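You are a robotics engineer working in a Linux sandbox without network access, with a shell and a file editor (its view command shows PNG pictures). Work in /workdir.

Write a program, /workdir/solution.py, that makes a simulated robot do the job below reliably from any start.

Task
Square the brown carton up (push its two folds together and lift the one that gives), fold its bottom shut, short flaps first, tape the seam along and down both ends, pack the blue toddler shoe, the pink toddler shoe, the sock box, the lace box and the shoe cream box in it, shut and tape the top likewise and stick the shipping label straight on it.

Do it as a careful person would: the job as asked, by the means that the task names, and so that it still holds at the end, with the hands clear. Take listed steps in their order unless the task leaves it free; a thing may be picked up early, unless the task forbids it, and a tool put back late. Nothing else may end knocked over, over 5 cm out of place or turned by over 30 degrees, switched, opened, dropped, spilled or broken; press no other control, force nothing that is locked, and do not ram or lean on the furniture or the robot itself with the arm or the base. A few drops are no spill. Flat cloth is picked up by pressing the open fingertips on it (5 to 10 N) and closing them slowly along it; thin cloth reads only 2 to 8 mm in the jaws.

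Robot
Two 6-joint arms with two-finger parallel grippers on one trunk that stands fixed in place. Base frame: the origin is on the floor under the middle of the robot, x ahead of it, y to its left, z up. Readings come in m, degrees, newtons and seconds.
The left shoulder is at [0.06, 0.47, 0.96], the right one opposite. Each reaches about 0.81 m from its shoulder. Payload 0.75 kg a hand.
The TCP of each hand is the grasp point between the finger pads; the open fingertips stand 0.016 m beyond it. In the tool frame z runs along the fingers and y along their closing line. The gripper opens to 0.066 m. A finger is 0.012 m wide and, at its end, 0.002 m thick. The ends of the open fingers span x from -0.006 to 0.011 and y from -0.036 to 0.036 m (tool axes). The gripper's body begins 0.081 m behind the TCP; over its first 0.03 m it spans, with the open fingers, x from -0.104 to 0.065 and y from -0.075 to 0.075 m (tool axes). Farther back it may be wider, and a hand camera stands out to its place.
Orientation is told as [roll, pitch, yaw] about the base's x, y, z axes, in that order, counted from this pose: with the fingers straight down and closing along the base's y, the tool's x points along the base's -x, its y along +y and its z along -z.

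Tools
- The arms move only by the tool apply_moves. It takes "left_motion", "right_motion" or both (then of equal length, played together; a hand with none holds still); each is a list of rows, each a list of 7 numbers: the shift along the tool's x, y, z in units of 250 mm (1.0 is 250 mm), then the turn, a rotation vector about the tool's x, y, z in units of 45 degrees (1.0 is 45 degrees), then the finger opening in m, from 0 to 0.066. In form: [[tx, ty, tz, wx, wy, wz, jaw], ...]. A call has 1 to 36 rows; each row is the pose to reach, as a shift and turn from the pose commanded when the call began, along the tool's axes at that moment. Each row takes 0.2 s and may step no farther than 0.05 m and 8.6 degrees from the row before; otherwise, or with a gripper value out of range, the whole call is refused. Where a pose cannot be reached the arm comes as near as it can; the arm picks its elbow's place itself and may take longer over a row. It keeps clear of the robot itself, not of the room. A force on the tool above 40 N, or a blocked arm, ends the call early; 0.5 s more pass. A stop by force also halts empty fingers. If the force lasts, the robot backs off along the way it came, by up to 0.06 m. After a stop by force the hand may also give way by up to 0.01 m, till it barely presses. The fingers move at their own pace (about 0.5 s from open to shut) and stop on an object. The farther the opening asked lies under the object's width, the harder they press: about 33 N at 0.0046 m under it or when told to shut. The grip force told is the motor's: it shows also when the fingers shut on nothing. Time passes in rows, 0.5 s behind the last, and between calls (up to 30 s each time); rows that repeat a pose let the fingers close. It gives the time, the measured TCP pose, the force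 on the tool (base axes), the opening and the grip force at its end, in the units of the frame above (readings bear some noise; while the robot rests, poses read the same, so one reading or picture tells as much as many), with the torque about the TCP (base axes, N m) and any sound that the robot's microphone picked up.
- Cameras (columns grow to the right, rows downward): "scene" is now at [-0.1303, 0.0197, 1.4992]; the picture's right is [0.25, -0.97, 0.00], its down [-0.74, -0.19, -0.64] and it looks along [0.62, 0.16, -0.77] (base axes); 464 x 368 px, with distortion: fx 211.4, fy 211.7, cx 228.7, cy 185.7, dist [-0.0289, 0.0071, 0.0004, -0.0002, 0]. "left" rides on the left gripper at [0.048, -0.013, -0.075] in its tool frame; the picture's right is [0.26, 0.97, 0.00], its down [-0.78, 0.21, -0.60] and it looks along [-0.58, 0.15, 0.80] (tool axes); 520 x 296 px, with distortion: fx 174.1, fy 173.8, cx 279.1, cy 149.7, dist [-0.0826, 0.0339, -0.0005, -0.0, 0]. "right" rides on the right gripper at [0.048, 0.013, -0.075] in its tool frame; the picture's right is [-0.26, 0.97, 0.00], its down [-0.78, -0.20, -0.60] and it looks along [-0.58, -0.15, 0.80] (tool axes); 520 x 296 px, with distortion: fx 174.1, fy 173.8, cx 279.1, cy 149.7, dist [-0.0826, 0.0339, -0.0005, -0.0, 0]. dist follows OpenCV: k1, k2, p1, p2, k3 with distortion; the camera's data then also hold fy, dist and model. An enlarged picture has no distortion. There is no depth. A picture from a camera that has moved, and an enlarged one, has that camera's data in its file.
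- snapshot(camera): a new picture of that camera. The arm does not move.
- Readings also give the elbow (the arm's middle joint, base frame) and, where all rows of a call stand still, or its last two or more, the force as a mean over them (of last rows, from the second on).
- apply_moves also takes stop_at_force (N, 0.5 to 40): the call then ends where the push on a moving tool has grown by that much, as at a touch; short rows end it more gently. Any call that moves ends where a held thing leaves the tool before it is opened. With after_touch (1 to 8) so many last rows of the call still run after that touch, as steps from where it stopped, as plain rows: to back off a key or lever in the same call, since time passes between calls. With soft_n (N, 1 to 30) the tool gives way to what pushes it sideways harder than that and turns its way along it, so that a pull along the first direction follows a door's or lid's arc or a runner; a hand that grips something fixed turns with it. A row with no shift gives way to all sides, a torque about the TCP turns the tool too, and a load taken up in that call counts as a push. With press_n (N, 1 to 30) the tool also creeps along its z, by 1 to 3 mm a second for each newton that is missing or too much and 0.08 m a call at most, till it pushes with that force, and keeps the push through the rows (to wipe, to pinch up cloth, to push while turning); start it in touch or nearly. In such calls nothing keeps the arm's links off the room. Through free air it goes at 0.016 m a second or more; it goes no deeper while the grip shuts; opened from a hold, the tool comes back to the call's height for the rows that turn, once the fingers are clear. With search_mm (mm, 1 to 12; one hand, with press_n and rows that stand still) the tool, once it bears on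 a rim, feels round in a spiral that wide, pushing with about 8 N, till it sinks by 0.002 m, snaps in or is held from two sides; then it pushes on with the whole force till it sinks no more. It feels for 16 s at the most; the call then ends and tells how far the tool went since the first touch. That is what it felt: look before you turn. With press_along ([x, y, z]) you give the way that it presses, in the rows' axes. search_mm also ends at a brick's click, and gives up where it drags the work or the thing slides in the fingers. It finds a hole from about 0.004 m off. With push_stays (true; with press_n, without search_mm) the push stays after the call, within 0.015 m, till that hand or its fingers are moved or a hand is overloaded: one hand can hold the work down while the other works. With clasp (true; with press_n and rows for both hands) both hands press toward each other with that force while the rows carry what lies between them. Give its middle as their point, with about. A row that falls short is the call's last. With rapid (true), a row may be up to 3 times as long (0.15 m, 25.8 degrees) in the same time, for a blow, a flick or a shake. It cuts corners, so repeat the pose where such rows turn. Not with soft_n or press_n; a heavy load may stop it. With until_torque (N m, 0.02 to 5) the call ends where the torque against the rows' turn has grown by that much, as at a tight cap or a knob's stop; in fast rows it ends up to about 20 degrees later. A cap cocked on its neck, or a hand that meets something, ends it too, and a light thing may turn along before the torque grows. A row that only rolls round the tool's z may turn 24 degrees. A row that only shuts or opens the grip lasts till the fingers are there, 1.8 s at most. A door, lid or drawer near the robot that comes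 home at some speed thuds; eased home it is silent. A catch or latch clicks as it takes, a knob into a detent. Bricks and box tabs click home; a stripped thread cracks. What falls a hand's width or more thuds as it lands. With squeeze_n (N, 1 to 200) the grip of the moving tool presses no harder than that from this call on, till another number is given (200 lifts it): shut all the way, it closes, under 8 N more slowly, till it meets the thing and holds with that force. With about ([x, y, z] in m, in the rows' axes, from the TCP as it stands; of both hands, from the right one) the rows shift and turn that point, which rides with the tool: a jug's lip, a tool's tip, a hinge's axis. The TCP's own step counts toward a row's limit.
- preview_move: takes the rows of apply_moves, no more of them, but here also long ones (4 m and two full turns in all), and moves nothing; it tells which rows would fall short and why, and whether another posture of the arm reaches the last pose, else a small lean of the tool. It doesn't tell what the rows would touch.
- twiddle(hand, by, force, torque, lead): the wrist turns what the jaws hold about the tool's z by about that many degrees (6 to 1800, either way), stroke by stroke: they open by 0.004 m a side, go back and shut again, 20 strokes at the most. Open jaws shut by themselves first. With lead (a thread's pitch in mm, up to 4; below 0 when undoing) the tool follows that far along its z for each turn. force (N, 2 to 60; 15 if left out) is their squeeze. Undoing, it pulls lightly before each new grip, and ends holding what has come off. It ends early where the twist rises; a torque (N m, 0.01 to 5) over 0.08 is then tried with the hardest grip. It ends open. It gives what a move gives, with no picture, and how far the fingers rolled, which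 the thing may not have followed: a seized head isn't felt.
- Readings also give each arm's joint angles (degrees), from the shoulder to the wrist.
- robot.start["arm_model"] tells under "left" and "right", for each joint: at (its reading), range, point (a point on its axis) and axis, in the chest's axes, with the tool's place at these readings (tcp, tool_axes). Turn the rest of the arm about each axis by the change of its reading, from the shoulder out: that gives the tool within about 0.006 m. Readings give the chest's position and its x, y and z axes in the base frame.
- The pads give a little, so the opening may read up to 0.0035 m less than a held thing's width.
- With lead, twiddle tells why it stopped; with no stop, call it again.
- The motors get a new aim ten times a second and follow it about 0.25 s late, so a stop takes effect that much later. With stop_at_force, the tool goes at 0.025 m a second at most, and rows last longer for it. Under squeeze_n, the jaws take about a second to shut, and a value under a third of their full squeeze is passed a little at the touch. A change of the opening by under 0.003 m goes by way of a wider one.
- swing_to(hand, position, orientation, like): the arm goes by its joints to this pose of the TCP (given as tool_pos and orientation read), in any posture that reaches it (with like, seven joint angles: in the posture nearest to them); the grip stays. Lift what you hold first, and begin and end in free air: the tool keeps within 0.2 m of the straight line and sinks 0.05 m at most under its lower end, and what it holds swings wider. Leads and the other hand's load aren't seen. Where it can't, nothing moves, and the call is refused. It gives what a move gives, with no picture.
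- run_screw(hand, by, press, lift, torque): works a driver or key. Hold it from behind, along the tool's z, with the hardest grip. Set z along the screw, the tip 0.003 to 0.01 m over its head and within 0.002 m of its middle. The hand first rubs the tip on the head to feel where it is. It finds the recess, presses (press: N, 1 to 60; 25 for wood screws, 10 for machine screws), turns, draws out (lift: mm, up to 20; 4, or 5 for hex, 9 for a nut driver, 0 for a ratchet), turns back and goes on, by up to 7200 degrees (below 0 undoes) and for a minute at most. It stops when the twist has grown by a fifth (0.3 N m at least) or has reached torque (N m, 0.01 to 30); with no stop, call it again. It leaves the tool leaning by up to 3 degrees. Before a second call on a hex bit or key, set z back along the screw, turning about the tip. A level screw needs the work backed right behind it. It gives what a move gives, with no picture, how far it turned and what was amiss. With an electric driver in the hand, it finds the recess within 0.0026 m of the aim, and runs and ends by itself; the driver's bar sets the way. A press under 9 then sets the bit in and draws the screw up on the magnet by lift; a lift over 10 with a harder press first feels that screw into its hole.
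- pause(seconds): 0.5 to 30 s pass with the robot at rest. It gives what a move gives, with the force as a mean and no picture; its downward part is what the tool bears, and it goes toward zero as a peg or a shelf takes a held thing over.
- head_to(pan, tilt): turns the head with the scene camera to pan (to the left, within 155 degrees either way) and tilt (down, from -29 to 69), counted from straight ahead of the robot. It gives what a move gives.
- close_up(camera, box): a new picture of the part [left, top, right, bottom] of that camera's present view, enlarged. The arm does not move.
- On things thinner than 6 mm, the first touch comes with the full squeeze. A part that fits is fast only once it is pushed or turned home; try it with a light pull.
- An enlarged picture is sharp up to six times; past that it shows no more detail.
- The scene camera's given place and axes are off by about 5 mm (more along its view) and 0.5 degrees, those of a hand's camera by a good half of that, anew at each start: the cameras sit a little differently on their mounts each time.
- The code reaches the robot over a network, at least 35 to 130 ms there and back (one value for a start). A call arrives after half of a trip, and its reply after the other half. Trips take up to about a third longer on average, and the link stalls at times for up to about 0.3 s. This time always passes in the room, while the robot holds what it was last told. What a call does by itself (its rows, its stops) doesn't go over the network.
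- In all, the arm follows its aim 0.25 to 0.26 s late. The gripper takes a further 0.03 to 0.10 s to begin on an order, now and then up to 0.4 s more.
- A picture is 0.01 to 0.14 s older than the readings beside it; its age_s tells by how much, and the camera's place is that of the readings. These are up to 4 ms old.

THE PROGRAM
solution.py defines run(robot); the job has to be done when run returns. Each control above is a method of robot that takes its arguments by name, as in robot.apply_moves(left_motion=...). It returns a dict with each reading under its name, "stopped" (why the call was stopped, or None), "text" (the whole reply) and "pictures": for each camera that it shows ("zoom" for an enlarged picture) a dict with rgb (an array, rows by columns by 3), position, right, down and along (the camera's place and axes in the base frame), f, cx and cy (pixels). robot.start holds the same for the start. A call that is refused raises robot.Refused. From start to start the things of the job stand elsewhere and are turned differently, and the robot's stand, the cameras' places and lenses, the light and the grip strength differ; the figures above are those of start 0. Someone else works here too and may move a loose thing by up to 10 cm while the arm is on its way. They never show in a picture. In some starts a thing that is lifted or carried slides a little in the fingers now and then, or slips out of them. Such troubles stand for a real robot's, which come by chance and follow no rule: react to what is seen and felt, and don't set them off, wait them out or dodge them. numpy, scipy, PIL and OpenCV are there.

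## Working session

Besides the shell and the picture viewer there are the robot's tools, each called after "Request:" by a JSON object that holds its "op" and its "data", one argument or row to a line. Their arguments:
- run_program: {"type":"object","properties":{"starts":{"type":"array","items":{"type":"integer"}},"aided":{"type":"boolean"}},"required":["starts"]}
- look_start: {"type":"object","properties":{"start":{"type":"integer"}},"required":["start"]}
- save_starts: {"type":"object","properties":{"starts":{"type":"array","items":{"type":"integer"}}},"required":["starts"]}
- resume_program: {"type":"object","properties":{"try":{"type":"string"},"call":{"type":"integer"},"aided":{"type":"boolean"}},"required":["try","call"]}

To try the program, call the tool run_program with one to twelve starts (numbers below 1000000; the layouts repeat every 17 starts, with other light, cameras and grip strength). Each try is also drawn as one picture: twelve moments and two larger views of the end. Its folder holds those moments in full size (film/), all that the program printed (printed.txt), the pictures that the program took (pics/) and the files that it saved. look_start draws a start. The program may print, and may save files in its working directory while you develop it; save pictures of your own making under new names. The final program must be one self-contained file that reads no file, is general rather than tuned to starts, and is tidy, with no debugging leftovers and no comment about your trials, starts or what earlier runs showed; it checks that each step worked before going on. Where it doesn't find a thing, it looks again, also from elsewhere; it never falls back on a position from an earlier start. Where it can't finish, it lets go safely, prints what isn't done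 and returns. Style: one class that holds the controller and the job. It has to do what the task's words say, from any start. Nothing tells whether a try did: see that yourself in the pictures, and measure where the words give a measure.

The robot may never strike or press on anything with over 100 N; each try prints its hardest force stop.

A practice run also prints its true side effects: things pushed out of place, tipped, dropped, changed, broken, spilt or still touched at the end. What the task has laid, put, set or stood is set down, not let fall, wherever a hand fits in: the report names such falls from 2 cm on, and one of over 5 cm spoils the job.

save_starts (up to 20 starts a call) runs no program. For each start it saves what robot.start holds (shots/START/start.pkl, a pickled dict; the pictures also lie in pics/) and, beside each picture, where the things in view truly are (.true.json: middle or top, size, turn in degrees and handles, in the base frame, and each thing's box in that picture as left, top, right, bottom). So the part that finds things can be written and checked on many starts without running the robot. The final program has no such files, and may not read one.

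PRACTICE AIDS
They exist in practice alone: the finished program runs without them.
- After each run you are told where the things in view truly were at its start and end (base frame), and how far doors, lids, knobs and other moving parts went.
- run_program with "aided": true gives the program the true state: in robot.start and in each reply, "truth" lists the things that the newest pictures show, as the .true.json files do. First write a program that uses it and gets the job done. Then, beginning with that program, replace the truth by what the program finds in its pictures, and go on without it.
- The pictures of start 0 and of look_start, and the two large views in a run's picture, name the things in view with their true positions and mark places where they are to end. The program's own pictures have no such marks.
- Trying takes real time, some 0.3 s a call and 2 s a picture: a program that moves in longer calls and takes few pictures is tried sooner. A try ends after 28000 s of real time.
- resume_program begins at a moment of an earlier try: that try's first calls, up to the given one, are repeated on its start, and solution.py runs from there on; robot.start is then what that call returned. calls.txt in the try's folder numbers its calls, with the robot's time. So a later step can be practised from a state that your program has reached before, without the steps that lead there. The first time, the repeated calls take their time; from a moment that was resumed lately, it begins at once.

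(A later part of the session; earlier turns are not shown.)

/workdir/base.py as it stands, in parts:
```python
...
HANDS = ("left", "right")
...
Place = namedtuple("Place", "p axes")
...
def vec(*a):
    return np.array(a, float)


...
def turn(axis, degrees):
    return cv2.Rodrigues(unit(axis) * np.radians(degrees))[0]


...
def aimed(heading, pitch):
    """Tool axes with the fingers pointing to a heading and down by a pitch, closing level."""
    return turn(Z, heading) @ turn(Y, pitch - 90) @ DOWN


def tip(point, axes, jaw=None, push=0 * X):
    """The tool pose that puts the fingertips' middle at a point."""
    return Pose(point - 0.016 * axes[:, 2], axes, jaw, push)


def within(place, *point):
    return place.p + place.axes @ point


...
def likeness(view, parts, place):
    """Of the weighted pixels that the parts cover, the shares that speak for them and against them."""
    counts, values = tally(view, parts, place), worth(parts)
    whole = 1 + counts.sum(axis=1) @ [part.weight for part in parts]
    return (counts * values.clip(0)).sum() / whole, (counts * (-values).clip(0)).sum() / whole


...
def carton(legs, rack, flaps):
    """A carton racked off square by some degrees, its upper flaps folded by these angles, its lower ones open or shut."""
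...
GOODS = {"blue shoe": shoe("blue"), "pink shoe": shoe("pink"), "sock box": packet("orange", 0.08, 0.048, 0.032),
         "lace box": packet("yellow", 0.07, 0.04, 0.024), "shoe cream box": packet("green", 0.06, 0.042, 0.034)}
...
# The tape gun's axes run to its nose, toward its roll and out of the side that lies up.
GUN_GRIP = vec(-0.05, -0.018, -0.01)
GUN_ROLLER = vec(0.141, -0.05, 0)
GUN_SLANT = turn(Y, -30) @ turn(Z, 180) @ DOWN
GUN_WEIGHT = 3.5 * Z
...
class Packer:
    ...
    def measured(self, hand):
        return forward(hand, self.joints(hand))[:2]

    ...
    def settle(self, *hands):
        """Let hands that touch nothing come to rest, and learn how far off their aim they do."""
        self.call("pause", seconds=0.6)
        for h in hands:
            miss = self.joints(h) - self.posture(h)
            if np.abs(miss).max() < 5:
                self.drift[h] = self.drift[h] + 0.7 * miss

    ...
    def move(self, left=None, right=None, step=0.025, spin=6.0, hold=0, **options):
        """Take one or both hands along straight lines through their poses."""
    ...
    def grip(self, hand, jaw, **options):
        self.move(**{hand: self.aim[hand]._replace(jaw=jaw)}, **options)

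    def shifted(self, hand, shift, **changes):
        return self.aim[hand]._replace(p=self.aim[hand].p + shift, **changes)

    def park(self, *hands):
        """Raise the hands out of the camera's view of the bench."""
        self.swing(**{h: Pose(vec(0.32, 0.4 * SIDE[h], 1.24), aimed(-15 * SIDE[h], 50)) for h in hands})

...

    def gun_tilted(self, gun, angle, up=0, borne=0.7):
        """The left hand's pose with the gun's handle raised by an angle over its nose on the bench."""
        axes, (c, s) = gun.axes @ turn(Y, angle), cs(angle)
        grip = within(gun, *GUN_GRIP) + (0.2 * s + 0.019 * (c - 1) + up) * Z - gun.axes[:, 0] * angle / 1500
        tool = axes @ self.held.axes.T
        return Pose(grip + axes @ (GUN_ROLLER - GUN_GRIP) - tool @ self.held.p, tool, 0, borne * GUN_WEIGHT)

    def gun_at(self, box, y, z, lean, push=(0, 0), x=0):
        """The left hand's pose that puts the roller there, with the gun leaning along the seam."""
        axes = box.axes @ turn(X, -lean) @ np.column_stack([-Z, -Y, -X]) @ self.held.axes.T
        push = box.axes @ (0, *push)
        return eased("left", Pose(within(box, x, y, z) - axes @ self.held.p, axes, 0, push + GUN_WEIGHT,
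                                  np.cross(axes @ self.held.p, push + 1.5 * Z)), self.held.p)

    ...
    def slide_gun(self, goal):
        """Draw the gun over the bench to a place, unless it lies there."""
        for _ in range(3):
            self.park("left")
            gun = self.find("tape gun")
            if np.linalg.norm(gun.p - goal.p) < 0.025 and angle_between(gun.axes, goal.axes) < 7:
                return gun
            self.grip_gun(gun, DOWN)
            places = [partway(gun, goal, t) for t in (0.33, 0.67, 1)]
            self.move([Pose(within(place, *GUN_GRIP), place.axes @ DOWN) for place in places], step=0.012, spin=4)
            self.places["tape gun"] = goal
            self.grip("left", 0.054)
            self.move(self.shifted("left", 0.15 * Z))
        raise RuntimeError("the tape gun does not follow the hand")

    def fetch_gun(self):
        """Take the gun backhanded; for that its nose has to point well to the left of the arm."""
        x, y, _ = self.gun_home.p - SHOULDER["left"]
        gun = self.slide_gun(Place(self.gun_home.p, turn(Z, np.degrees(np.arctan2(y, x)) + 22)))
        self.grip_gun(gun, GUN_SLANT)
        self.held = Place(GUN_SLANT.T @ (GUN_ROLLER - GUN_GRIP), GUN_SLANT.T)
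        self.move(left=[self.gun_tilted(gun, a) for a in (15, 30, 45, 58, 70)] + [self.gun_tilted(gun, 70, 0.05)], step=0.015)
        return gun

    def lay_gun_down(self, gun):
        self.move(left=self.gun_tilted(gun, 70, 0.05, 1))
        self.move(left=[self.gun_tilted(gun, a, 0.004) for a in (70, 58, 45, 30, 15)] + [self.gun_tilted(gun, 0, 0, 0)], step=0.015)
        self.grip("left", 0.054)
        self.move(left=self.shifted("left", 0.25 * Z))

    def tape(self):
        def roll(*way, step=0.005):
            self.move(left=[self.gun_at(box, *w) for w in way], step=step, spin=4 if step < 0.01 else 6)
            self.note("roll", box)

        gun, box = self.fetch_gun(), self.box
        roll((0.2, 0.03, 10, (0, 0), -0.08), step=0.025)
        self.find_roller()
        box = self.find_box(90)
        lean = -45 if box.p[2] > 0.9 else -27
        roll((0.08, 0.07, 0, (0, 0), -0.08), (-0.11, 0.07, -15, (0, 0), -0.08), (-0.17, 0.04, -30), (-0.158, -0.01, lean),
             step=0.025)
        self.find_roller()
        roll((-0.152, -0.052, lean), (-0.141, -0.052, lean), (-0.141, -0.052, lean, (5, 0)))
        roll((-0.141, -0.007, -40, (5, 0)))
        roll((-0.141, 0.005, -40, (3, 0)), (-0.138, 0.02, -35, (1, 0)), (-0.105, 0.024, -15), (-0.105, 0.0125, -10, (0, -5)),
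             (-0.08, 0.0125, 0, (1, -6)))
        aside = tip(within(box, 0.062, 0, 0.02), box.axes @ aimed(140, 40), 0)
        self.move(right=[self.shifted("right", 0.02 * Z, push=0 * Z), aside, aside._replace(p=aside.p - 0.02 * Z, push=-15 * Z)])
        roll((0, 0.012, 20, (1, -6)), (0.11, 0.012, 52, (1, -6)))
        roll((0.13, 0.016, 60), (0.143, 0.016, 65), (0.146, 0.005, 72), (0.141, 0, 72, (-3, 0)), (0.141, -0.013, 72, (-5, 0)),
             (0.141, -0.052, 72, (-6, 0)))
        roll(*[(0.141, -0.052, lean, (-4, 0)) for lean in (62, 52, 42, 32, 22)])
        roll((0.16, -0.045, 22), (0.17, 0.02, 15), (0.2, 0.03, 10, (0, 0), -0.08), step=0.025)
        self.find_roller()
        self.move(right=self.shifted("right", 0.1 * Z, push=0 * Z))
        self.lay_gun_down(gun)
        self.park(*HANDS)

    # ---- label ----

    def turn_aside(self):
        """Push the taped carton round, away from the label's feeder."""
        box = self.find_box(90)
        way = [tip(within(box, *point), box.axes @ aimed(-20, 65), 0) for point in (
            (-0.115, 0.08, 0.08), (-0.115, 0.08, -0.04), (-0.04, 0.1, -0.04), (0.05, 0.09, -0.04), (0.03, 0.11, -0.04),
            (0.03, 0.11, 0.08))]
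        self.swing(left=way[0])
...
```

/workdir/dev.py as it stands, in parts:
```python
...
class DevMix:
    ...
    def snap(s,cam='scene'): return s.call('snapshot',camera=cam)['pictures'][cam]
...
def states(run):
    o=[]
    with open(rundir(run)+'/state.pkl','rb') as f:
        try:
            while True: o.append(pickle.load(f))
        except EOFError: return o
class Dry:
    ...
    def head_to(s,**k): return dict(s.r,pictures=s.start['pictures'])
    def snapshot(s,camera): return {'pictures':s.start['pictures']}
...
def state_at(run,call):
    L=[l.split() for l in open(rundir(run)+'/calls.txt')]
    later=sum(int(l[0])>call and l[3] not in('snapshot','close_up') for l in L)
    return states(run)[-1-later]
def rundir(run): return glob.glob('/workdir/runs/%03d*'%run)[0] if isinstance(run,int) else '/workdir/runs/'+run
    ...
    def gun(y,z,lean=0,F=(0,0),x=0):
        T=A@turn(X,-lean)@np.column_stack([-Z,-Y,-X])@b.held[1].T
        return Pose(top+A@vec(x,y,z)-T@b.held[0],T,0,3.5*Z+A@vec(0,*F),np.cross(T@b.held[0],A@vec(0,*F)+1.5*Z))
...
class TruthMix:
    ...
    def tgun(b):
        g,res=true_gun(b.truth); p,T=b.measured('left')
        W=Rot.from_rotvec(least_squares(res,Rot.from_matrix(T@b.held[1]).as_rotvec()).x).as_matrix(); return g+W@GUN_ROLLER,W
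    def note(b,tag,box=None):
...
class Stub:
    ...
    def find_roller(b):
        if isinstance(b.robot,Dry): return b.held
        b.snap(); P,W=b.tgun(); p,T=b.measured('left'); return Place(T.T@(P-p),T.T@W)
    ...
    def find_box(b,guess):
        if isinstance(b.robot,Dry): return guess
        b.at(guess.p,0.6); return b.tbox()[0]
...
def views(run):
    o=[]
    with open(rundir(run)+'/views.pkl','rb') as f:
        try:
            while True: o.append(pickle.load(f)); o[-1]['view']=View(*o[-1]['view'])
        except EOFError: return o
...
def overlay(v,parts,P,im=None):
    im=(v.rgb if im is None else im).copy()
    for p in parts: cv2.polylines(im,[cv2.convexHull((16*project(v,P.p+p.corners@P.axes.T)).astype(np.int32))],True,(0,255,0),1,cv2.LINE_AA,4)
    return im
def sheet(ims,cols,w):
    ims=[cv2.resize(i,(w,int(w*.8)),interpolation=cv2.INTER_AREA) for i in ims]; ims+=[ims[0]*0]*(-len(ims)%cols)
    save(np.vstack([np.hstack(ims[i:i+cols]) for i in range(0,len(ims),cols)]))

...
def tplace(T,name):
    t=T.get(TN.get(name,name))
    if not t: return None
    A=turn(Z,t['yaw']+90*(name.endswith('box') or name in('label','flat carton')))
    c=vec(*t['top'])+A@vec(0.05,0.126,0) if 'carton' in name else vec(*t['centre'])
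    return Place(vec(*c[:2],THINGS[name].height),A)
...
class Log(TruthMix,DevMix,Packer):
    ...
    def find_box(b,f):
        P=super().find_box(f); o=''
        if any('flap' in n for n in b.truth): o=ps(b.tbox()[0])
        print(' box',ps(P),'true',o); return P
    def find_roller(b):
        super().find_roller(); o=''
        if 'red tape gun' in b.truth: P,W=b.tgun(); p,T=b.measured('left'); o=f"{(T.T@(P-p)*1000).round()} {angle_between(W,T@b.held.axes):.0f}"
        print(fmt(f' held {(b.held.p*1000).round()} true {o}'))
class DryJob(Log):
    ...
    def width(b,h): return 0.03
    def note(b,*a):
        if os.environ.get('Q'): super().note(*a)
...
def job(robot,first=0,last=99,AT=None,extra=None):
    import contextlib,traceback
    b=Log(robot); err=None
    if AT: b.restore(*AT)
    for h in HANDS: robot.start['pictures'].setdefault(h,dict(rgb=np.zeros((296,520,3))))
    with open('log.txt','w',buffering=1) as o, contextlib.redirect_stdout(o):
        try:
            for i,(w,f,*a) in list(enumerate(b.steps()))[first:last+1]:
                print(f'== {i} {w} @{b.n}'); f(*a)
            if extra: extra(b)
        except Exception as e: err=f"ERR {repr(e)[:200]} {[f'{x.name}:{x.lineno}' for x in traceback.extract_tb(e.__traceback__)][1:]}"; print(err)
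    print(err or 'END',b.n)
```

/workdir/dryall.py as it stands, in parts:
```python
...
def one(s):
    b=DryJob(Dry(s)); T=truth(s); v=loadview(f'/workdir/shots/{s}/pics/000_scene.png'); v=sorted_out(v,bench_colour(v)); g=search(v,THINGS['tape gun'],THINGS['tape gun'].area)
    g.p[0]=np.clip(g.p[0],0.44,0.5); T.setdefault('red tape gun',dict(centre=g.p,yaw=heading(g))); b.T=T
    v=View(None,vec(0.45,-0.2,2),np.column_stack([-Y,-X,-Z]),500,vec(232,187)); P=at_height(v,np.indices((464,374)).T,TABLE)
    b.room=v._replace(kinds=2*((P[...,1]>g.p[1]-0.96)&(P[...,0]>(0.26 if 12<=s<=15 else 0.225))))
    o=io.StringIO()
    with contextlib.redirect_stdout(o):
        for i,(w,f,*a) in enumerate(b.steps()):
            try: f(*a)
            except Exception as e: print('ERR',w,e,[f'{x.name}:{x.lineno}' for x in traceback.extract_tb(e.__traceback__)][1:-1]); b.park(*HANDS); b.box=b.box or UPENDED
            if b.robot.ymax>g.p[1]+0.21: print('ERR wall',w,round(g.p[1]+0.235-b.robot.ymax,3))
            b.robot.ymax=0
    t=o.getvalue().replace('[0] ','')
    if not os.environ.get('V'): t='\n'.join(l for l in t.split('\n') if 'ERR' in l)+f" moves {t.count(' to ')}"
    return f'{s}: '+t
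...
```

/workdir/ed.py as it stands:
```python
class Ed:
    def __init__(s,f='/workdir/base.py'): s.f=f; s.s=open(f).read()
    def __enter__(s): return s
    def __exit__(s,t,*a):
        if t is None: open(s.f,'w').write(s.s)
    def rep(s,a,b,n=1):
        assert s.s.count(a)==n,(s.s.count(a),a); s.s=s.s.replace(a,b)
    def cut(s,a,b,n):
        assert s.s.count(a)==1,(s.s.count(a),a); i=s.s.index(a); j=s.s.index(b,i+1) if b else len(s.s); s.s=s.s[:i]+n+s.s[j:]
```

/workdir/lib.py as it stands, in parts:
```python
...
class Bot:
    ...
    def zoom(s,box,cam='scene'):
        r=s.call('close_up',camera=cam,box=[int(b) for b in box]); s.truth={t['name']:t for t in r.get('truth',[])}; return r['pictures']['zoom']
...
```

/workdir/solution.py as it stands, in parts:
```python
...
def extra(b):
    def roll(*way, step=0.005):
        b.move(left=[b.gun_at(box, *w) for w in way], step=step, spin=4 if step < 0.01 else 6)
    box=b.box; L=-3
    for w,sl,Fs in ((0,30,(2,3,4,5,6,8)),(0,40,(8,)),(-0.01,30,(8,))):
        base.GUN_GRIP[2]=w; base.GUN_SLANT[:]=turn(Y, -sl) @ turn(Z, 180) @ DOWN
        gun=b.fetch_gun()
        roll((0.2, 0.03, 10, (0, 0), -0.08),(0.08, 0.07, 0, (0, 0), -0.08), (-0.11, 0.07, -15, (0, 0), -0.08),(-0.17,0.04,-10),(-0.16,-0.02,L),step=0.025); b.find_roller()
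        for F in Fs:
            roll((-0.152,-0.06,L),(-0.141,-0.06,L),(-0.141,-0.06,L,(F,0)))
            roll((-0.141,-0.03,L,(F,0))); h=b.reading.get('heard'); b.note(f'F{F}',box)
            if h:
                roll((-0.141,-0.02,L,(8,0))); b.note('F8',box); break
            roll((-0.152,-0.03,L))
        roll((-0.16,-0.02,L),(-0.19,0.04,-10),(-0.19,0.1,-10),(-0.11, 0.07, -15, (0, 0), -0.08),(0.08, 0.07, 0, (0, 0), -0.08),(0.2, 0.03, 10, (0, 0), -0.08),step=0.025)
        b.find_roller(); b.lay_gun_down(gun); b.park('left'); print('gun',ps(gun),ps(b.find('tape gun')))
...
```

```bash
cd /workdir; export OMP_NUM_THREADS=1
cat > /tmp/e.py <<'E'
import sys; sys.path.insert(0,'/workdir')
from ed import Ed
with Ed() as e:
    e.rep('def gun_tilted(self, gun, angle, up=0, borne=0.7):','def gun_tilted(self, gun, angle, back, up=0, borne=0.7):')
    e.rep('gun.axes[:, 0] * angle / 1500','back * gun.axes[:, 0]')
    e.rep('''        self.move(left=[self.gun_tilted(gun, a) for a in (15, 30, 45, 58, 70)] + [self.gun_tilted(gun, 70, 0.05)], step=0.015)
''','''        way = ((15, 0.01), (30, 0.02), (45, 0.03), (58, 0.04), (70, 0.047), (70, 0.047, 0.05))
        self.move([self.gun_tilted(gun, *w) for w in way], step=0.015)
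''')
    e.cut('        self.move(left=self.gun_tilted(gun, 70, 0.05, 1))','        self.grip("left", 0.054)\n        self.move(left=self.shifted("left", 0.25','''        self.move(self.gun_tilted(gun, 70, 0.047, 0.05, 1))
        way = ((62, 0.03, 0.02), (62, 0.03, 0.004), (50, 0.07, 0.004), (38, 0.1, 0.004), (25, 0.1, 0.004), (12, 0, 0.004), (0, 0, 0, 0))
        self.move([self.gun_tilted(gun, *w) for w in way], step=0.015)
''')
with Ed('/workdir/solution.py') as e:
    e.rep('L=-3','L=-22')
    e.rep('((0,30,(2,3,4,5,6,8)),(0,40,(8,)),(-0.01,30,(8,)))','((-0.012,40,(4,8,12,16,20,24)),(-0.012,30,(4,8,12,16,20,24)))')
    e.cut('        for F in Fs:','        roll((-0.16,-0.02,L),(-0.19','''        b.note('free',box)
        for F in Fs:
            roll((-0.141,-0.025,L,(F,0))); b.note(f'F{F}',box)
''')
E
python /tmp/e.py; python dryall.py | grep ERR
```

```text
(no output)
```

Request:
{"op": "resume_program", "data": {
  "try": "083_start14",
  "call": 287,
  "aided": true
}}

```text
start 14: the program ran to its end; ended at 578 s after 17 calls; force stops 0; side effects: pk carton back bottom is still touched; pk carton front bottom is still touched; pk gun is still touched; pk gun does not stay where it was left; picture: runs/087_start14/film.png
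truly, at the start (base frame, m): blue toddler shoe middle [0.444, -0.457, 0.781], turned 1.0 degrees; brown carton inside top [0.405, 0.13, 0.828], turned -90.0 degrees; pink toddler shoe middle [0.594, -0.331, 0.781], turned -108.0 degrees; sock box middle [0.459, -0.301, 0.756], turned 68.0 degrees; lace box middle [0.327, -0.352, 0.752], turned -81.0 degrees; shoe cream box middle [0.485, -0.392, 0.757], turned -89.0 degrees; shipping label middle [0.685, 0.235, 0.815], turned -90.0 degrees; brown carton back bottom flap middle [0.356, -0.04, 0.752], turned to 0.0 degrees (shut 90.0, open 0.0); brown carton front bottom flap middle [0.356, 0.13, 0.742], turned to 0.0 degrees (shut 90.0, open 0.0); brown carton right wall middle [0.455, -0.08, 0.745], turned to 2.0 degrees (shut 90.0, open 0.0); brown carton right bottom flap middle [0.36, -0.08, 0.745], turned to -0.0 degrees (shut 90.0, open 0.0); brown carton left bottom flap middle [0.36, 0.17, 0.749], turned to 0.0 degrees (shut 90.0, open 0.0); brown carton back wall middle [0.455, -0.04, 0.752], turned to 178.0 degrees (shut 90.0, open 0.0); brown carton left wall middle [0.455, 0.17, 0.749], turned to 2.0 degrees (shut 90.0, open 0.0); brown carton back top flap middle [0.554, -0.04, 0.752], turned to 0.0 degrees (shut 90.0, open 0.0); brown carton front top flap middle [0.554, 0.13, 0.742], turned to 0.0 degrees (shut 90.0, open 0.0)
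truly, at the end (base frame, m): brown carton middle [0.286, 0.15, 0.881], turned -133.0 degrees; blue toddler shoe middle [0.444, -0.457, 0.781], turned 1.0 degrees; brown carton inside top [0.35, 0.091, 0.931], turned -133.0 degrees; pink toddler shoe middle [0.594, -0.331, 0.781], turned -108.0 degrees; sock box middle [0.577, -0.49, 0.756], turned 170.0 degrees; lace box middle [0.327, -0.352, 0.752], turned -81.0 degrees; shoe cream box middle [0.485, -0.392, 0.757], turned -89.0 degrees; shipping label middle [0.685, 0.235, 0.815], turned -90.0 degrees; brown carton back bottom flap middle [0.38, 0.059, 0.937], turned to 90.3 degrees (shut 90.0, open 0.0); brown carton left bottom flap middle [0.406, 0.151, 0.933], turned to 90.0 degrees (shut 90.0, open 0.0); brown carton front bottom flap middle [0.318, 0.12, 0.937], turned to 90.3 degrees (shut 90.0, open 0.0); red tape gun middle [0.173, -0.092, 1.035], turned 35.0 degrees; brown carton back wall middle [0.411, 0.029, 0.881], turned to 90.7 degrees (shut 90.0, open 0.0); brown carton right bottom flap middle [0.292, 0.029, 0.933], turned to 90.0 degrees (shut 90.0, open 0.0); brown carton right wall middle [0.262, -0.003, 0.881], turned to 89.3 degrees (shut 90.0, open 0.0); brown carton front top flap middle [0.288, 0.149, 0.783], turned to 2.6 degrees (shut 90.0, open 0.0)
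truly, parts that move: brown carton back bottom flap turns from 90 (shut) to 0 (open) degrees: 0 at the start, 0 to 90.3 on the way, 90.3 at the end; brown carton front bottom flap turns from 90 (shut) to 0 (open) degrees: 0 at the start, 0 to 90.3 on the way, 90.3 at the end; brown carton right wall turns from 90 (shut) to 0 (open) degrees: 2 at the start, 2 to 89.3 on the way, 89.3 at the end; brown carton right bottom flap turns from 90 (shut) to 0 (open) degrees: -0 at the start, -0 to 90 on the way, 90 at the end; brown carton left bottom flap turns from 90 (shut) to 0 (open) degrees: 0 at the start, 0 to 90 on the way, 90 at the end; brown carton back wall turns from 90 (shut) to 0 (open) degrees: 178 at the start, 90.7 to 178 on the way, 90.7 at the end; brown carton left wall turns from 90 (shut) to 0 (open) degrees: 2 at the start, 2 to 89.3 on the way, 89.3 at the end; brown carton back top flap turns from 90 (shut) to 0 (open) degrees: 0 at the start, 0 to 0 on the way, 0 at the end
ERR RuntimeError('the tape gun is not in the fingers') ['extra:12', 'find_roller:259', 'find_roller:1016', 'demand:408'] 304
```

```bash
cd /workdir; ./lg 87 | sed 's/box\[.*b[0-9]* L/L/'
```

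```text
087_start14
 glance [-1 1] 1 [0.72 0.05]
ERR RuntimeError('the tape gun is not in the fingers') ['extra:12', 'find_roller:259', 'find_roller:1016', 'demand:408']
```

```bash
cd /workdir; export OMP_NUM_THREADS=1; cat > /tmp/e.py <<'E'
import sys; sys.path.insert(0,'/workdir')
from ed import Ed
with Ed('/workdir/solution.py') as e:
    e.rep('(-0.16,-0.02,L),step=0.025); b.find_roller()','''(-0.16,-0.02,L),step=0.025); b.settle('left'); b.snap(); P,W=b.tgun(); p,T=b.measured('left'); b.held=Place(T.T@(P-p),T.T@W); roll((-0.16,-0.02,L))''')
with Ed('/workdir/dev.py') as e:
    e.rep("    print(err or 'END',b.n)","    robot.snapshot(camera='scene'); robot.head_to(pan=150,tilt=-20); print((err or 'END')[:60],b.n)")
    e.rep("    later=sum(int(l[0])>call and l[3] not in('snapshot','close_up') for l in L)","    later=sum(int(l[0])>call and l[3] not in('snapshot','close_up') for l in L)-(L[-1][3]=='head_to')")
E
python /tmp/e.py
```

```text
(no output)
```

Request:
{"op": "resume_program", "data": {
  "try": "083_start14",
  "call": 287,
  "aided": true
}}

```text
start 14: the program ran to its end; ended at 706 s after 88 calls; force stops 0; side effects: pk carton back bottom is still touched; pk carton front bottom is still touched; picture: runs/088_start14/film.png
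truly, at the start (base frame, m): blue toddler shoe middle [0.444, -0.457, 0.781], turned 1.0 degrees; brown carton inside top [0.405, 0.13, 0.828], turned -90.0 degrees; pink toddler shoe middle [0.594, -0.331, 0.781], turned -108.0 degrees; sock box middle [0.459, -0.301, 0.756], turned 68.0 degrees; lace box middle [0.327, -0.352, 0.752], turned -81.0 degrees; shoe cream box middle [0.485, -0.392, 0.757], turned -89.0 degrees; shipping label middle [0.685, 0.235, 0.815], turned -90.0 degrees; brown carton back bottom flap middle [0.356, -0.04, 0.752], turned to 0.0 degrees (shut 90.0, open 0.0); brown carton front bottom flap middle [0.356, 0.13, 0.742], turned to 0.0 degrees (shut 90.0, open 0.0); brown carton right wall middle [0.455, -0.08, 0.745], turned to 2.0 degrees (shut 90.0, open 0.0); brown carton right bottom flap middle [0.36, -0.08, 0.745], turned to -0.0 degrees (shut 90.0, open 0.0); brown carton left bottom flap middle [0.36, 0.17, 0.749], turned to 0.0 degrees (shut 90.0, open 0.0); brown carton back wall middle [0.455, -0.04, 0.752], turned to 178.0 degrees (shut 90.0, open 0.0); brown carton left wall middle [0.455, 0.17, 0.749], turned to 2.0 degrees (shut 90.0, open 0.0); brown carton back top flap middle [0.554, -0.04, 0.752], turned to 0.0 degrees (shut 90.0, open 0.0); brown carton front top flap middle [0.554, 0.13, 0.742], turned to 0.0 degrees (shut 90.0, open 0.0)
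truly, at the end (base frame, m): brown carton middle [0.319, 0.192, 0.881], turned -140.0 degrees; blue toddler shoe middle [0.444, -0.457, 0.781], turned 1.0 degrees; brown carton inside top [0.374, 0.125, 0.931], turned -140.0 degrees; pink toddler shoe middle [0.594, -0.331, 0.781], turned -108.0 degrees; sock box middle [0.577, -0.49, 0.756], turned 170.0 degrees; shoe cream box middle [0.485, -0.392, 0.757], turned -89.0 degrees; shipping label middle [0.685, 0.235, 0.815], turned -90.0 degrees; brown carton back bottom flap middle [0.401, 0.09, 0.937], turned to 90.3 degrees (shut 90.0, open 0.0); brown carton front bottom flap middle [0.347, 0.158, 0.937], turned to 90.3 degrees (shut 90.0, open 0.0); brown carton back wall middle [0.428, 0.057, 0.881], turned to 90.8 degrees (shut 90.0, open 0.0); brown carton left bottom flap middle [0.438, 0.178, 0.933], turned to 90.0 degrees (shut 90.0, open 0.0); brown carton left wall middle [0.472, 0.205, 0.881], turned to 89.2 degrees (shut 90.0, open 0.0); brown carton front top flap middle [0.32, 0.191, 0.783], turned to 1.0 degrees (shut 90.0, open 0.0); red tape gun middle [0.47, 0.398, 0.769], turned 11.0 degrees; label feeder middle [0.711, 0.235, 0.777], turned -90.0 degrees
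truly, parts that move: brown carton back bottom flap turns from 90 (shut) to 0 (open) degrees: 0 at the start, 0 to 90.3 on the way, 90.3 at the end; brown carton front bottom flap turns from 90 (shut) to 0 (open) degrees: 0 at the start, 0 to 90.3 on the way, 90.3 at the end; brown carton right wall turns from 90 (shut) to 0 (open) degrees: 2 at the start, 2 to 89.3 on the way, 89.2 at the end; brown carton right bottom flap turns from 90 (shut) to 0 (open) degrees: -0 at the start, -0 to 90 on the way, 90 at the end; brown carton left bottom flap turns from 90 (shut) to 0 (open) degrees: 0 at the start, 0 to 90 on the way, 90 at the end; brown carton back wall turns from 90 (shut) to 0 (open) degrees: 178 at the start, 90.7 to 178 on the way, 90.8 at the end; brown carton left wall turns from 90 (shut) to 0 (open) degrees: 2 at the start, 2 to 89.3 on the way, 89.2 at the end; brown carton back top flap turns from 90 (shut) to 0 (open) degrees: 0 at the start, 0 to 0 on the way, 0 at the end
END 373
```

```bash
cd /workdir; ./lg 88 | sed 's/box\[.*b[0-9]* L/L/'
```

```text
088_start14
 glance [-0 1] 1 [0.73 0.04]
[307] free L e[0 -0 4] F[-6 7 -6] w22 roller[-2 -161 -18] lean-22 side1 inhand[140 43 130] M0.02 w21.8
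[309] F4 L e[2 1 -3] F[6 -11 -3] w22 roller[-3 -142 -28] lean-21 side1 inhand[141 39 128] M-0.61 w21.8
!! 310 heard rip
[311] F8 L e[6 9 -3] F[5 -12 -2] w23 roller[-4 -141 -35] lean-18 side-0 inhand[147 27 127] M-0.97 w22.7
!! 312 heard rip
[313] F12 L e[11 19 -4] F[1 -8 -5] w24 roller[-7 -143 -40] lean-15 side-3 inhand[153 12 122] M-1.28 w24.1
[315] F16 L e[17 39 -4] F[5 -10 -4] w26 roller[-18 -149 -38] lean-11 side-12 inhand[172 -4 92] M-1.25 w25.6
[317] F20 L e[18 57 -5] F[0 -7 -6] w27 roller[-3 -145 -39] lean-10 side-14 inhand[168 -10 96] M-1.24 w26.9
[319] F24 L e[23 76 -4] F[4 -7 -4] w27 roller[-5 -149 -36] lean-10 side-15 inhand[170 -13 93] M-1.12 w26.9
!! 320 heard snap
held [134 45 140] true [145 43 129] 9
gun [467 411] 11 [464 407] 11
 glance [0 2] 1 [0.73 0.06]
[349] free L e[0 2 3] F[-5 5 -6] w22 roller[25 -197 -17] lean-22 side-2 inhand[163 44 95] M0.02 w21.8
[351] F4 L e[9 18 -4] F[6 -5 -3] w22 roller[25 -160 -26] lean-24 side-4 inhand[164 42 93] M-0.07 w21.8
[353] F8 L e[12 29 -3] F[3 -5 -6] w22 roller[24 -145 -21] lean-25 side-4 inhand[165 42 91] M-0.32 w21.8
[355] F12 L e[11 29 -2] F[4 -8 -3] w22 roller[24 -145 -21] lean-25 side-4 inhand[165 39 92] M-0.75 w21.8
[357] F16 L e[16 44 -3] F[5 -10 -4] w24 roller[16 -144 -28] lean-20 side-8 inhand[173 21 82] M-0.96 w23.5
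!! 358 heard rip
[359] F20 L e[20 59 -3] F[4 -9 -4] w25 roller[-2 -146 -29] lean-16 side-15 inhand[181 5 61] M-1.07 w25.0
[361] F24 L e[23 71 -2] F[0 -7 -4] w26 roller[-10 -146 -30] lean-12 side-18 inhand[185 -10 50] M-1.19 w26.5
!! 362 heard snap
held [166 47 96] true [169 48 86] 7
gun [464 407] 11 [463 400] 12
```

```bash
cd /workdir; export OMP_NUM_THREADS=1
cat > /tmp/e.py <<'E'
import sys; sys.path.insert(0,'/workdir')
from ed import Ed
with Ed('/workdir/dev.py') as e:
    e.rep("robot.snapshot(camera='scene'); robot.head_to(pan=150,tilt=-20); ","")
with Ed() as e:
    e.rep('GUN_GRIP = vec(-0.05, -0.018, -0.01)','GUN_GRIP = vec(-0.05, -0.018, -0.012)')
    e.rep('turn(Y, -30) @ turn(Z, 180)','turn(Y, -41) @ turn(Z, 180)')
    e.cut('    def tape(self):','    # ---- label ----','''    def press_roller(self, y, z, lean):
        """Lean the roller on an end of the carton as hard as the grip bears; tell what push that takes."""
        self.move(self.gun_at(self.box, y * 1.08, z, lean), step=0.008)
        free = self.width("left")
        for push in np.arange(0, 20, 1.5) * -np.sign(y):
            self.move(self.gun_at(self.box, y, z, lean, (push, 0)), step=0.005)
            twist = abs(self.box.axes[:, 0] @ self.reading["left_wrist_torque"])
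            print(f"({push} {twist:.2f} {1000 * (self.width('left') - free):.1f})", end="")
            if self.width("left") - free > 0.0018 or twist > 0.95:
                break
        self.note("pressed", self.box)
        return push

    def tape(self):
        def roll(*way, step=0.005):
            self.move(left=[self.gun_at(box, *w) for w in way], step=step, spin=4 if step < 0.01 else 6)
            self.note("roll", box)

        gun, box = self.fetch_gun(), self.box
        roll((0.2, 0.03, 10, (0, 0), -0.08), step=0.025)
        self.find_roller()
        box = self.find_box(90)
        roll((0.22, 0.06, -30, (0, 0), -0.08), step=0.025)
        self.find_roller()
        roll((0.08, 0.07, -15, (0, 0), -0.08), (-0.11, 0.07, -15, (0, 0), -0.08), (-0.165, 0.04, -10), (-0.16, -0.045, -8), step=0.025)
        push = self.press_roller(-0.141, -0.048, -8)
        roll((-0.141, 0.002, -8, (push, 0)))
        roll((-0.14, 0.013, -10, (push * 0.7, 0)), (-0.134, 0.017, -12, (push * 0.4, 0)))
        roll((-0.122, 0.0125, -15, (2, -6)), (-0.098, 0.0125, -18, (2, -7)))
        aside = tip(within(box, 0.062, 0, 0.02), box.axes @ aimed(140, 40), 0)
        self.move(right=[self.shifted("right", 0.02 * Z, push=0 * Z), aside, aside._replace(p=aside.p - 0.02 * Z, push=-18 * Z)])
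        roll((-0.06, 0.0125, 0, (1, -7)), (0, 0.012, 20, (0, -7)))
        roll((0.11, 0.012, 45, (0, -7)))
        roll((0.128, 0.012, 55, (0, -6)), (0.143, 0.012, 65), (0.146, 0.002, 75))
        push = self.press_roller(0.141, -0.008, 75)
        roll((0.141, -0.05, 75, (push, 0)))
        roll(*[(0.141, -0.052, lean, (push * 0.6, 0)) for lean in (62, 52, 42, 32, 22)])
        roll((0.16, -0.045, 22), (0.17, 0.02, 15), (0.2, 0.03, 10, (0, 0), -0.08), step=0.025)
        self.find_roller()
        self.move(right=self.shifted("right", 0.1 * Z, push=0 * Z))
        self.lay_gun_down(gun)
        self.park(*HANDS)
        self.note("taped")

''')
E
python /tmp/e.py; python dryall.py | grep ERR | cut -c1-200 | head; cat > solution.py <<'E'
import sys
sys.path.insert(0,'/workdir')
from dev import *
def run(robot): job(robot,0,7)
E
```

```text
(no output)
```

Request:
{"op": "run_program", "data": {
  "starts": [1,8,13],
  "aided": true
}}

```text
start 1: the program ran to its end; ended at 451 s after 248 calls; force stops 0; side effects: none; picture: runs/089_start1/film.png
truly, at the start (base frame, m): blue toddler shoe middle [0.373, -0.159, 0.781], turned -20.0 degrees; brown carton inside top [0.351, 0.189, 0.828], turned -88.0 degrees; pink toddler shoe middle [0.283, -0.278, 0.781], turned 12.0 degrees; sock box middle [0.482, -0.303, 0.756], turned -18.0 degrees; lace box middle [0.216, -0.105, 0.752], turned 5.0 degrees; shoe cream box middle [0.247, -0.392, 0.757], turned 7.0 degrees; shipping label middle [0.605, 0.219, 0.815], turned -90.0 degrees; brown carton back bottom flap middle [0.307, 0.017, 0.752], turned to 0.0 degrees (shut 90.0, open 0.0); brown carton back wall middle [0.406, 0.021, 0.752], turned to 178.0 degrees (shut 90.0, open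 0.0); brown carton left bottom flap middle [0.304, 0.227, 0.749], turned to 0.0 degrees (shut 90.0, open 0.0); brown carton front bottom flap middle [0.301, 0.187, 0.742], turned to 0.0 degrees (shut 90.0, open 0.0); brown carton back top flap middle [0.505, 0.024, 0.752], turned to 0.0 degrees (shut 90.0, open 0.0); brown carton left wall middle [0.399, 0.231, 0.749], turned to 2.0 degrees (shut 90.0, open 0.0); brown carton left top flap middle [0.494, 0.234, 0.749], turned to 0.0 degrees (shut 90.0, open 0.0); brown carton front top flap middle [0.499, 0.194, 0.742], turned to 0.0 degrees (shut 90.0, open 0.0); carton leaflet middle [0.689, -0.114, 0.873], turned -82.0 degrees
truly, at the end (base frame, m): blue toddler shoe middle [0.456, -0.441, 0.781], turned 168.0 degrees; brown carton inside top [0.351, 0.189, 0.828], turned -88.0 degrees; pink toddler shoe middle [0.283, -0.278, 0.781], turned 12.0 degrees; sock box middle [0.482, -0.303, 0.756], turned -18.0 degrees; lace box middle [0.216, -0.105, 0.752], turned 5.0 degrees; shoe cream box middle [0.247, -0.392, 0.757], turned 7.0 degrees; shipping label middle [0.605, 0.219, 0.815], turned -90.0 degrees
truly, parts that move: brown carton back bottom flap turns from 90 (shut) to 0 (open) degrees: 0 at the start, 0 to 0 on the way, 0 at the end; brown carton back wall turns from 90 (shut) to 0 (open) degrees: 178 at the start, 178 to 178 on the way, 178 at the end; brown carton left bottom flap turns from 90 (shut) to 0 (open) degrees: 0 at the start, 0 to 0 on the way, 0 at the end; brown carton front bottom flap turns from 90 (shut) to 0 (open) degrees: 0 at the start, 0 to 0 on the way, 0 at the end; brown carton back top flap turns from 90 (shut) to 0 (open) degrees: 0 at the start, 0 to 0 on the way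, 0 at the end; brown carton left wall turns from 90 (shut) to 0 (open) degrees: 2 at the start, 2 to 2 on the way, 2 at the end; brown carton left top flap turns from 90 (shut) to 0 (open) degrees: 0 at the start, 0 to 0 on the way, 0 at the end; brown carton front top flap turns from 90 (shut) to 0 (open) degrees: 0 at the start, 0 to 0 on the way, 0 at the end
ERR RuntimeError('the lace box is nowhere to be seen') ['mak 248

start 8: the program ran to its end; ended at 575 s after 298 calls; force stops 0; side effects: pk carton left bottom is still touched; pk carton front bottom is still touched; picture: runs/089_start8/film.png
truly, at the start (base frame, m): blue toddler shoe middle [0.275, -0.291, 0.781], turned 180.0 degrees; brown carton inside top [0.421, 0.277, 0.828], turned -100.0 degrees; pink toddler shoe middle [0.538, -0.223, 0.781], turned -116.0 degrees; sock box middle [0.354, -0.202, 0.756], turned 101.0 degrees; lace box middle [0.338, -0.096, 0.752], turned -157.0 degrees; shoe cream box middle [0.44, -0.072, 0.757], turned 133.0 degrees; shipping label middle [0.697, 0.328, 0.815], turned -101.0 degrees; brown carton right bottom flap middle [0.341, 0.077, 0.745], turned to -0.0 degrees (shut 90.0, open 0.0); brown carton back bottom flap middle [0.344, 0.118, 0.752], turned to 0.0 degrees (shut 90.0, open 0.0); brown carton back wall middle [0.441, 0.101, 0.752], turned to 178.0 degrees (shut 90.0, open 0.0); brown carton back top flap middle [0.539, 0.085, 0.752], turned to 0.0 degrees (shut 90.0, open 0.0); brown carton front bottom flap middle [0.372, 0.285, 0.742], turned to 0.0 degrees (shut 90.0, open 0.0); brown carton left bottom flap middle [0.383, 0.324, 0.749], turned to 0.0 degrees (shut 90.0, open 0.0); brown carton left wall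 middle [0.476, 0.308, 0.749], turned to 2.0 degrees (shut 90.0, open 0.0); carton leaflet middle [0.737, -0.011, 0.873], turned -90.0 degrees; brown carton front top flap middle [0.567, 0.252, 0.742], turned to 0.0 degrees (shut 90.0, open 0.0)
truly, at the end (base frame, m): brown carton middle [0.285, 0.148, 0.881], turned -133.0 degrees; blue toddler shoe middle [0.275, -0.291, 0.781], turned 180.0 degrees; brown carton inside top [0.349, 0.09, 0.931], turned -133.0 degrees; pink toddler shoe middle [0.538, -0.223, 0.781], turned -116.0 degrees; sock box middle [0.354, -0.202, 0.756], turned 101.0 degrees; lace box middle [0.594, -0.352, 0.752], turned -2.0 degrees; shoe cream box middle [0.45, -0.354, 0.757], turned -107.0 degrees; shipping label middle [0.697, 0.328, 0.815], turned -101.0 degrees; brown carton left bottom flap middle [0.408, 0.152, 0.927], turned to 97.9 degrees (shut 90.0, open 0.0); brown carton left wall middle [0.436, 0.184, 0.881], turned to 90.9 degrees (shut 90.0, open 0.0); brown carton front bottom flap middle [0.312, 0.124, 0.961], turned to 57.1 degrees (shut 90.0, open 0.0); brown carton right bottom flap middle [0.293, 0.029, 0.934], turned to 88.4 degrees (shut 90.0, open 0.0); brown carton back bottom flap middle [0.416, 0.033, 0.98], turned to -0.7 degrees (shut 90.0, open 0.0); brown carton back wall middle [0.415, 0.033, 0.881], turned to 89.1 degrees (shut 90.0, open 0.0); brown carton right wall middle [0.265, -0.003, 0.882], turned to 90.9 degrees (shut 90.0, open 0.0); brown carton left top flap middle [0.436, 0.184, 0.786], turned to -0.0 degrees (shut 90.0, open 0.0)
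truly, parts that move: brown carton right bottom flap turns from 90 (shut) to 0 (open) degrees: -0 at the start, -5.6 to 109.6 on the way, 88.4 at the end; brown carton back bottom flap turns from 90 (shut) to 0 (open) degrees: 0 at the start, -0.7 to 0 on the way, -0.7 at the end; brown carton back wall turns from 90 (shut) to 0 (open) degrees: 178 at the start, 45 to 178 on the way, 89.1 at the end; brown carton back top flap turns from 90 (shut) to 0 (open) degrees: 0 at the start, 0 to 0.1 on the way, 0.1 at the end; brown carton front bottom flap turns from 90 (shut) to 0 (open) degrees: 0 at the start, 0 to 57.1 on the way, 57.1 at the end; brown carton left bottom flap turns from 90 (shut) to 0 (open) degrees: 0 at the start, -5.9 to 108.7 on the way, 97.9 at the end; brown carton left wall turns from 90 (shut) to 0 (open) degrees: 2 at the start, 2 to 135 on the way, 90.9 at the end; brown carton front top flap turns from 90 (shut) to 0 (open) degrees: 0 at the start, 0 to 0.1 on the way, 0.1 at the end
ERR RuntimeError('the carton does not stand as it should') [ 298

start 13: the program ran to its end; ended at 479 s after 243 calls; force stops 0; side effects: pk carton is still touched; pk carton left is still touched; picture: runs/089_start13/film.png
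truly, at the start (base frame, m): blue toddler shoe middle [0.546, -0.283, 0.781], turned 171.0 degrees; brown carton inside top [0.341, 0.099, 0.828], turned -67.0 degrees; pink toddler shoe middle [0.533, -0.439, 0.781], turned 127.0 degrees; sock box middle [0.329, -0.329, 0.756], turned -112.0 degrees; lace box middle [0.424, -0.226, 0.752], turned 4.0 degrees; shoe cream box middle [0.389, -0.48, 0.757], turned 120.0 degrees; shipping label middle [0.722, 0.225, 0.815], turned -125.0 degrees; brown carton left bottom flap middle [0.284, 0.119, 0.749], turned to 0.0 degrees (shut 90.0, open 0.0); brown carton left wall middle [0.372, 0.155, 0.749], turned to 2.0 degrees (shut 90.0, open 0.0); brown carton front bottom flap middle [0.296, 0.08, 0.742], turned to 0.0 degrees (shut 90.0, open 0.0); brown carton left top flap middle [0.459, 0.192, 0.749], turned to 0.0 degrees (shut 90.0, open 0.0); brown carton front top flap middle [0.478, 0.157, 0.742], turned to 0.0 degrees (shut 90.0, open 0.0); brown carton back bottom flap middle [0.362, -0.077, 0.752], turned to 0.0 degrees (shut 90.0, open 0.0); brown carton back wall middle [0.453, -0.038, 0.752], turned to 178.0 degrees (shut 90.0, open 0.0); brown carton back top flap middle [0.544, 0.0, 0.752], turned to 0.0 degrees (shut 90.0, open 0.0)
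truly, at the end (base frame, m): brown carton middle [0.387, 0.12, 0.742], turned -67.0 degrees; blue toddler shoe middle [0.403, -0.373, 0.781], turned -134.0 degrees; brown carton inside top [0.341, 0.1, 0.828], turned -67.0 degrees; pink toddler shoe middle [0.533, -0.439, 0.781], turned 127.0 degrees; sock box middle [0.329, -0.329, 0.756], turned -112.0 degrees; lace box middle [0.577, -0.335, 0.752], turned 44.0 degrees; shoe cream box middle [0.389, -0.48, 0.757], turned 120.0 degrees; shipping label middle [0.722, 0.225, 0.815], turned -125.0 degrees; brown carton left wall middle [0.371, 0.157, 0.749], turned to 2.0 degrees (shut 90.0, open 0.0); brown carton right wall middle [0.468, -0.074, 0.745], turned to 2.0 degrees (shut 90.0, open 0.0); brown carton left bottom flap middle [0.284, 0.12, 0.749], turned to 0.0 degrees (shut 90.0, open 0.0); brown carton left top flap middle [0.459, 0.193, 0.749], turned to 0.0 degrees (shut 90.0, open 0.0); brown carton right top flap middle [0.555, -0.038, 0.745], turned to -0.0 degrees (shut 90.0, open 0.0); brown carton back wall middle [0.452, -0.037, 0.752], turned to 178.0 degrees (shut 90.0, open 0.0); brown carton right bottom flap middle [0.38, -0.111, 0.745], turned to -0.0 degrees (shut 90.0, open 0.0); brown carton front bottom flap middle [0.295, 0.081, 0.742], turned to 0.0 degrees (shut 90.0, open 0.0)
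truly, parts that move: brown carton left bottom flap turns from 90 (shut) to 0 (open) degrees: 0 at the start, 0 to 0 on the way, 0 at the end; brown carton left wall turns from 90 (shut) to 0 (open) degrees: 2 at the start, 2 to 2 on the way, 2 at the end; brown carton front bottom flap turns from 90 (shut) to 0 (open) degrees: 0 at the start, 0 to 0 on the way, 0 at the end; brown carton left top flap turns from 90 (shut) to 0 (open) degrees: 0 at the start, 0 to 0 on the way, 0 at the end; brown carton front top flap turns from 90 (shut) to 0 (open) degrees: 0 at the start, 0 to 0 on the way, 0 at the end; brown carton back bottom flap turns from 90 (shut) to 0 (open) degrees: 0 at the start, 0 to 0 on the way, 0 at the end; brown carton back wall turns from 90 (shut) to 0 (open) degrees: 178 at the start, 178 to 178 on the way, 178 at the end; brown carton back top flap turns from 90 (shut) to 0 (open) degrees: 0 at the start, 0 to 0 on the way, 0 at the end
ERR RuntimeError('stopped in row 11 (right hand): the arm wa 243
```

```bash
cd /workdir; ./lg 89 14
```

```text
089_start1
== 0 check the cameras and arms @0
!! 27 left hand  row 5 (row 5: the arm can't take that pose from this posture; short by 0.008 m and 4.0 degrees)
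!! 97 right hand row 4 (row 4: the arm can't take that pose from this posture; short by 0.011 m and 2.0 degrees)
== 1 make room @158
 to [458 -439] 169
[191] pick blue shoe [372 -159] -18 2 (0, 90, 0)
 glance [-1 5] 1 [0.67 0.08]
[210] OFF blue shoe [447 -431] -170 true [456 -441] 168
ERR RuntimeError('the lace box is nowhere to be seen') ['make_room:780', 'find:247', 'find:655']
089_start13
== 0 check the cameras and arms @0
== 1 make room @159
 to [399 -372] -135
[174] pick blue shoe [543 -280] 174 2 (0, 90, 0)
 glance [5 0] 4 [0.62 0.04]
 to [574 -328] -49
[203] pick lace box [422 -225] -87 0 (0, 70, 0)
 glance [-0 3] 3 [0.43 0.03]
== 2 square the carton up @230
 tube [337 237] 22 -86
[242] folds box[420 40 804] 23 tilt90 rack2 l0 f0 b0 L e[1 -1 2] F[-2 4 2] w44 R e[3 -9 1] F[-2 -5 7] w45
STOP 243 stopped in row 11 (right hand): the arm was blocked (hand on something outside); the comma
ERR RuntimeError('stopped in row 11 (right hand): the arm was blocked (hand on something outside); the commanded pose is now the measured one') ['square_up:846', 'go:833', 'move:503', 'deman
089_start8
[258] folds box[389 93 886] 6 tilt90 rack91 l-0 r-0 b0 L e[-1 0 -1] F[-1 -1 -2] w44 R e[1 -2 -3] F[-1 -0 -2] w44
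 tube [382 217] 6 1
== 3 stand it on end @259
 tube [382 217] 6 1
[265] pinch box[390 93 886] 6 tilt90 rack91 l2 r0 f0 b0 L e[3 0 1] F[-0 -2 0] w3 R e[5 -1 2] F[-1 -5 2] w3
[268] stood box[344 32 940] -8 tilt1 rack92 l1 r-1 f0 b0 L e[5 2 2] F[9 -5 2] w2 R e[3 1 1] F[6 8 3] w3
== 4 slide @270
 box [349 28] -8 true [343 33] -8
 box [357 88] -45 true [350 88] -44
== 5 shut @283
[288] shorts box[352 91 939] -43 tilt0 rack91 l109 r104 f0 b-1 L e[-2 -5 -3] F[1 -3 5] w0 R e[-2 2 2] F[-0 4 6] w0
[294] astride box[350 91 939] -43 tilt0 rack92 l104 r108 f0 b-1 L e[0 0 3] F[-1 -1 20] w63 R e[-3 0 -1] F[-1 2 5] w0
[296] rolled box[350 91 939] -43 tilt0 rack91 l98 r110 f57 b-1 L e[4 0 2] F[-1 -3 17] w63 R e[-2 -0 -2] F[-1 2 5] w0
ERR RuntimeError('the carton does not stand as it should') ['shut:974', 'find_box:255', 'find_box:681', 'demand:408']
```

```bash
cd /workdir; export OMP_NUM_THREADS=1; cat > /tmp/a.py <<'E'
import sys; sys.path.insert(0,'/workdir')
from dev import *
ims=[]
v=views('089_start8')[-1]; V=v['view']; P=Place(*v['box']); m=carton(True,0,(95,0,90,50)); print(likeness(V,m,P)); ims+=[overlay(V,m,P)]
ims+=[views('089_start13')[-1]['view'].rgb*0+0][:0]
rd=lambda f:cv2.imread(f)[...,::-1]
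zs=lambda r:sorted(glob.glob(rundir(r)+'/pics/*zoom.png'),key=lambda f:int(os.path.basename(f).split('_')[0]))
ims+=[rd(zs('089_start13')[-1])]
ims+=[rd(sorted(glob.glob(rundir('089_start13')+'/film/*'))[-1])[80:260,150:400]]
v=[v for v in views('089_start1') if v['n']==210][0]; ims+=[overlay(v['view'],GOODS['blue shoe'].parts[1:],tplace(v['truth'],'blue shoe'))]
ims+=[rd(f) for f in zs('089_start1')[-2:]]
sheet(ims,3,520)
for t,s,r in states('089_start13')[-2:]: print({k:v for k,v in r.items() if 'force' in k or 'tool_pos' in k})
E
python /tmp/a.py
```

```text
(np.float64(0.7528705522811613), np.float64(0.13390089500109145))
{'left_tool_pos': [0.3305, 0.238, 0.7581], 'left_wrist_force': [-3.4, 3.4, 1.7], 'left_finger_force': 0.0, 'right_tool_pos': [0.5111, -0.1732, 0.7574], 'right_wrist_force': [0.4, -5.4, 6.8], 'right_finger_force': 2.3}
{'left_tool_pos': [0.3313, 0.2355, 0.7583], 'left_wrist_force': [0.3, 0.3, 1.9], 'left_finger_force': 0.1, 'right_tool_pos': [0.5037, -0.1614, 0.7729], 'right_wrist_force': [0.6, 0.6, 0.8], 'right_finger_force': 0.0}
```

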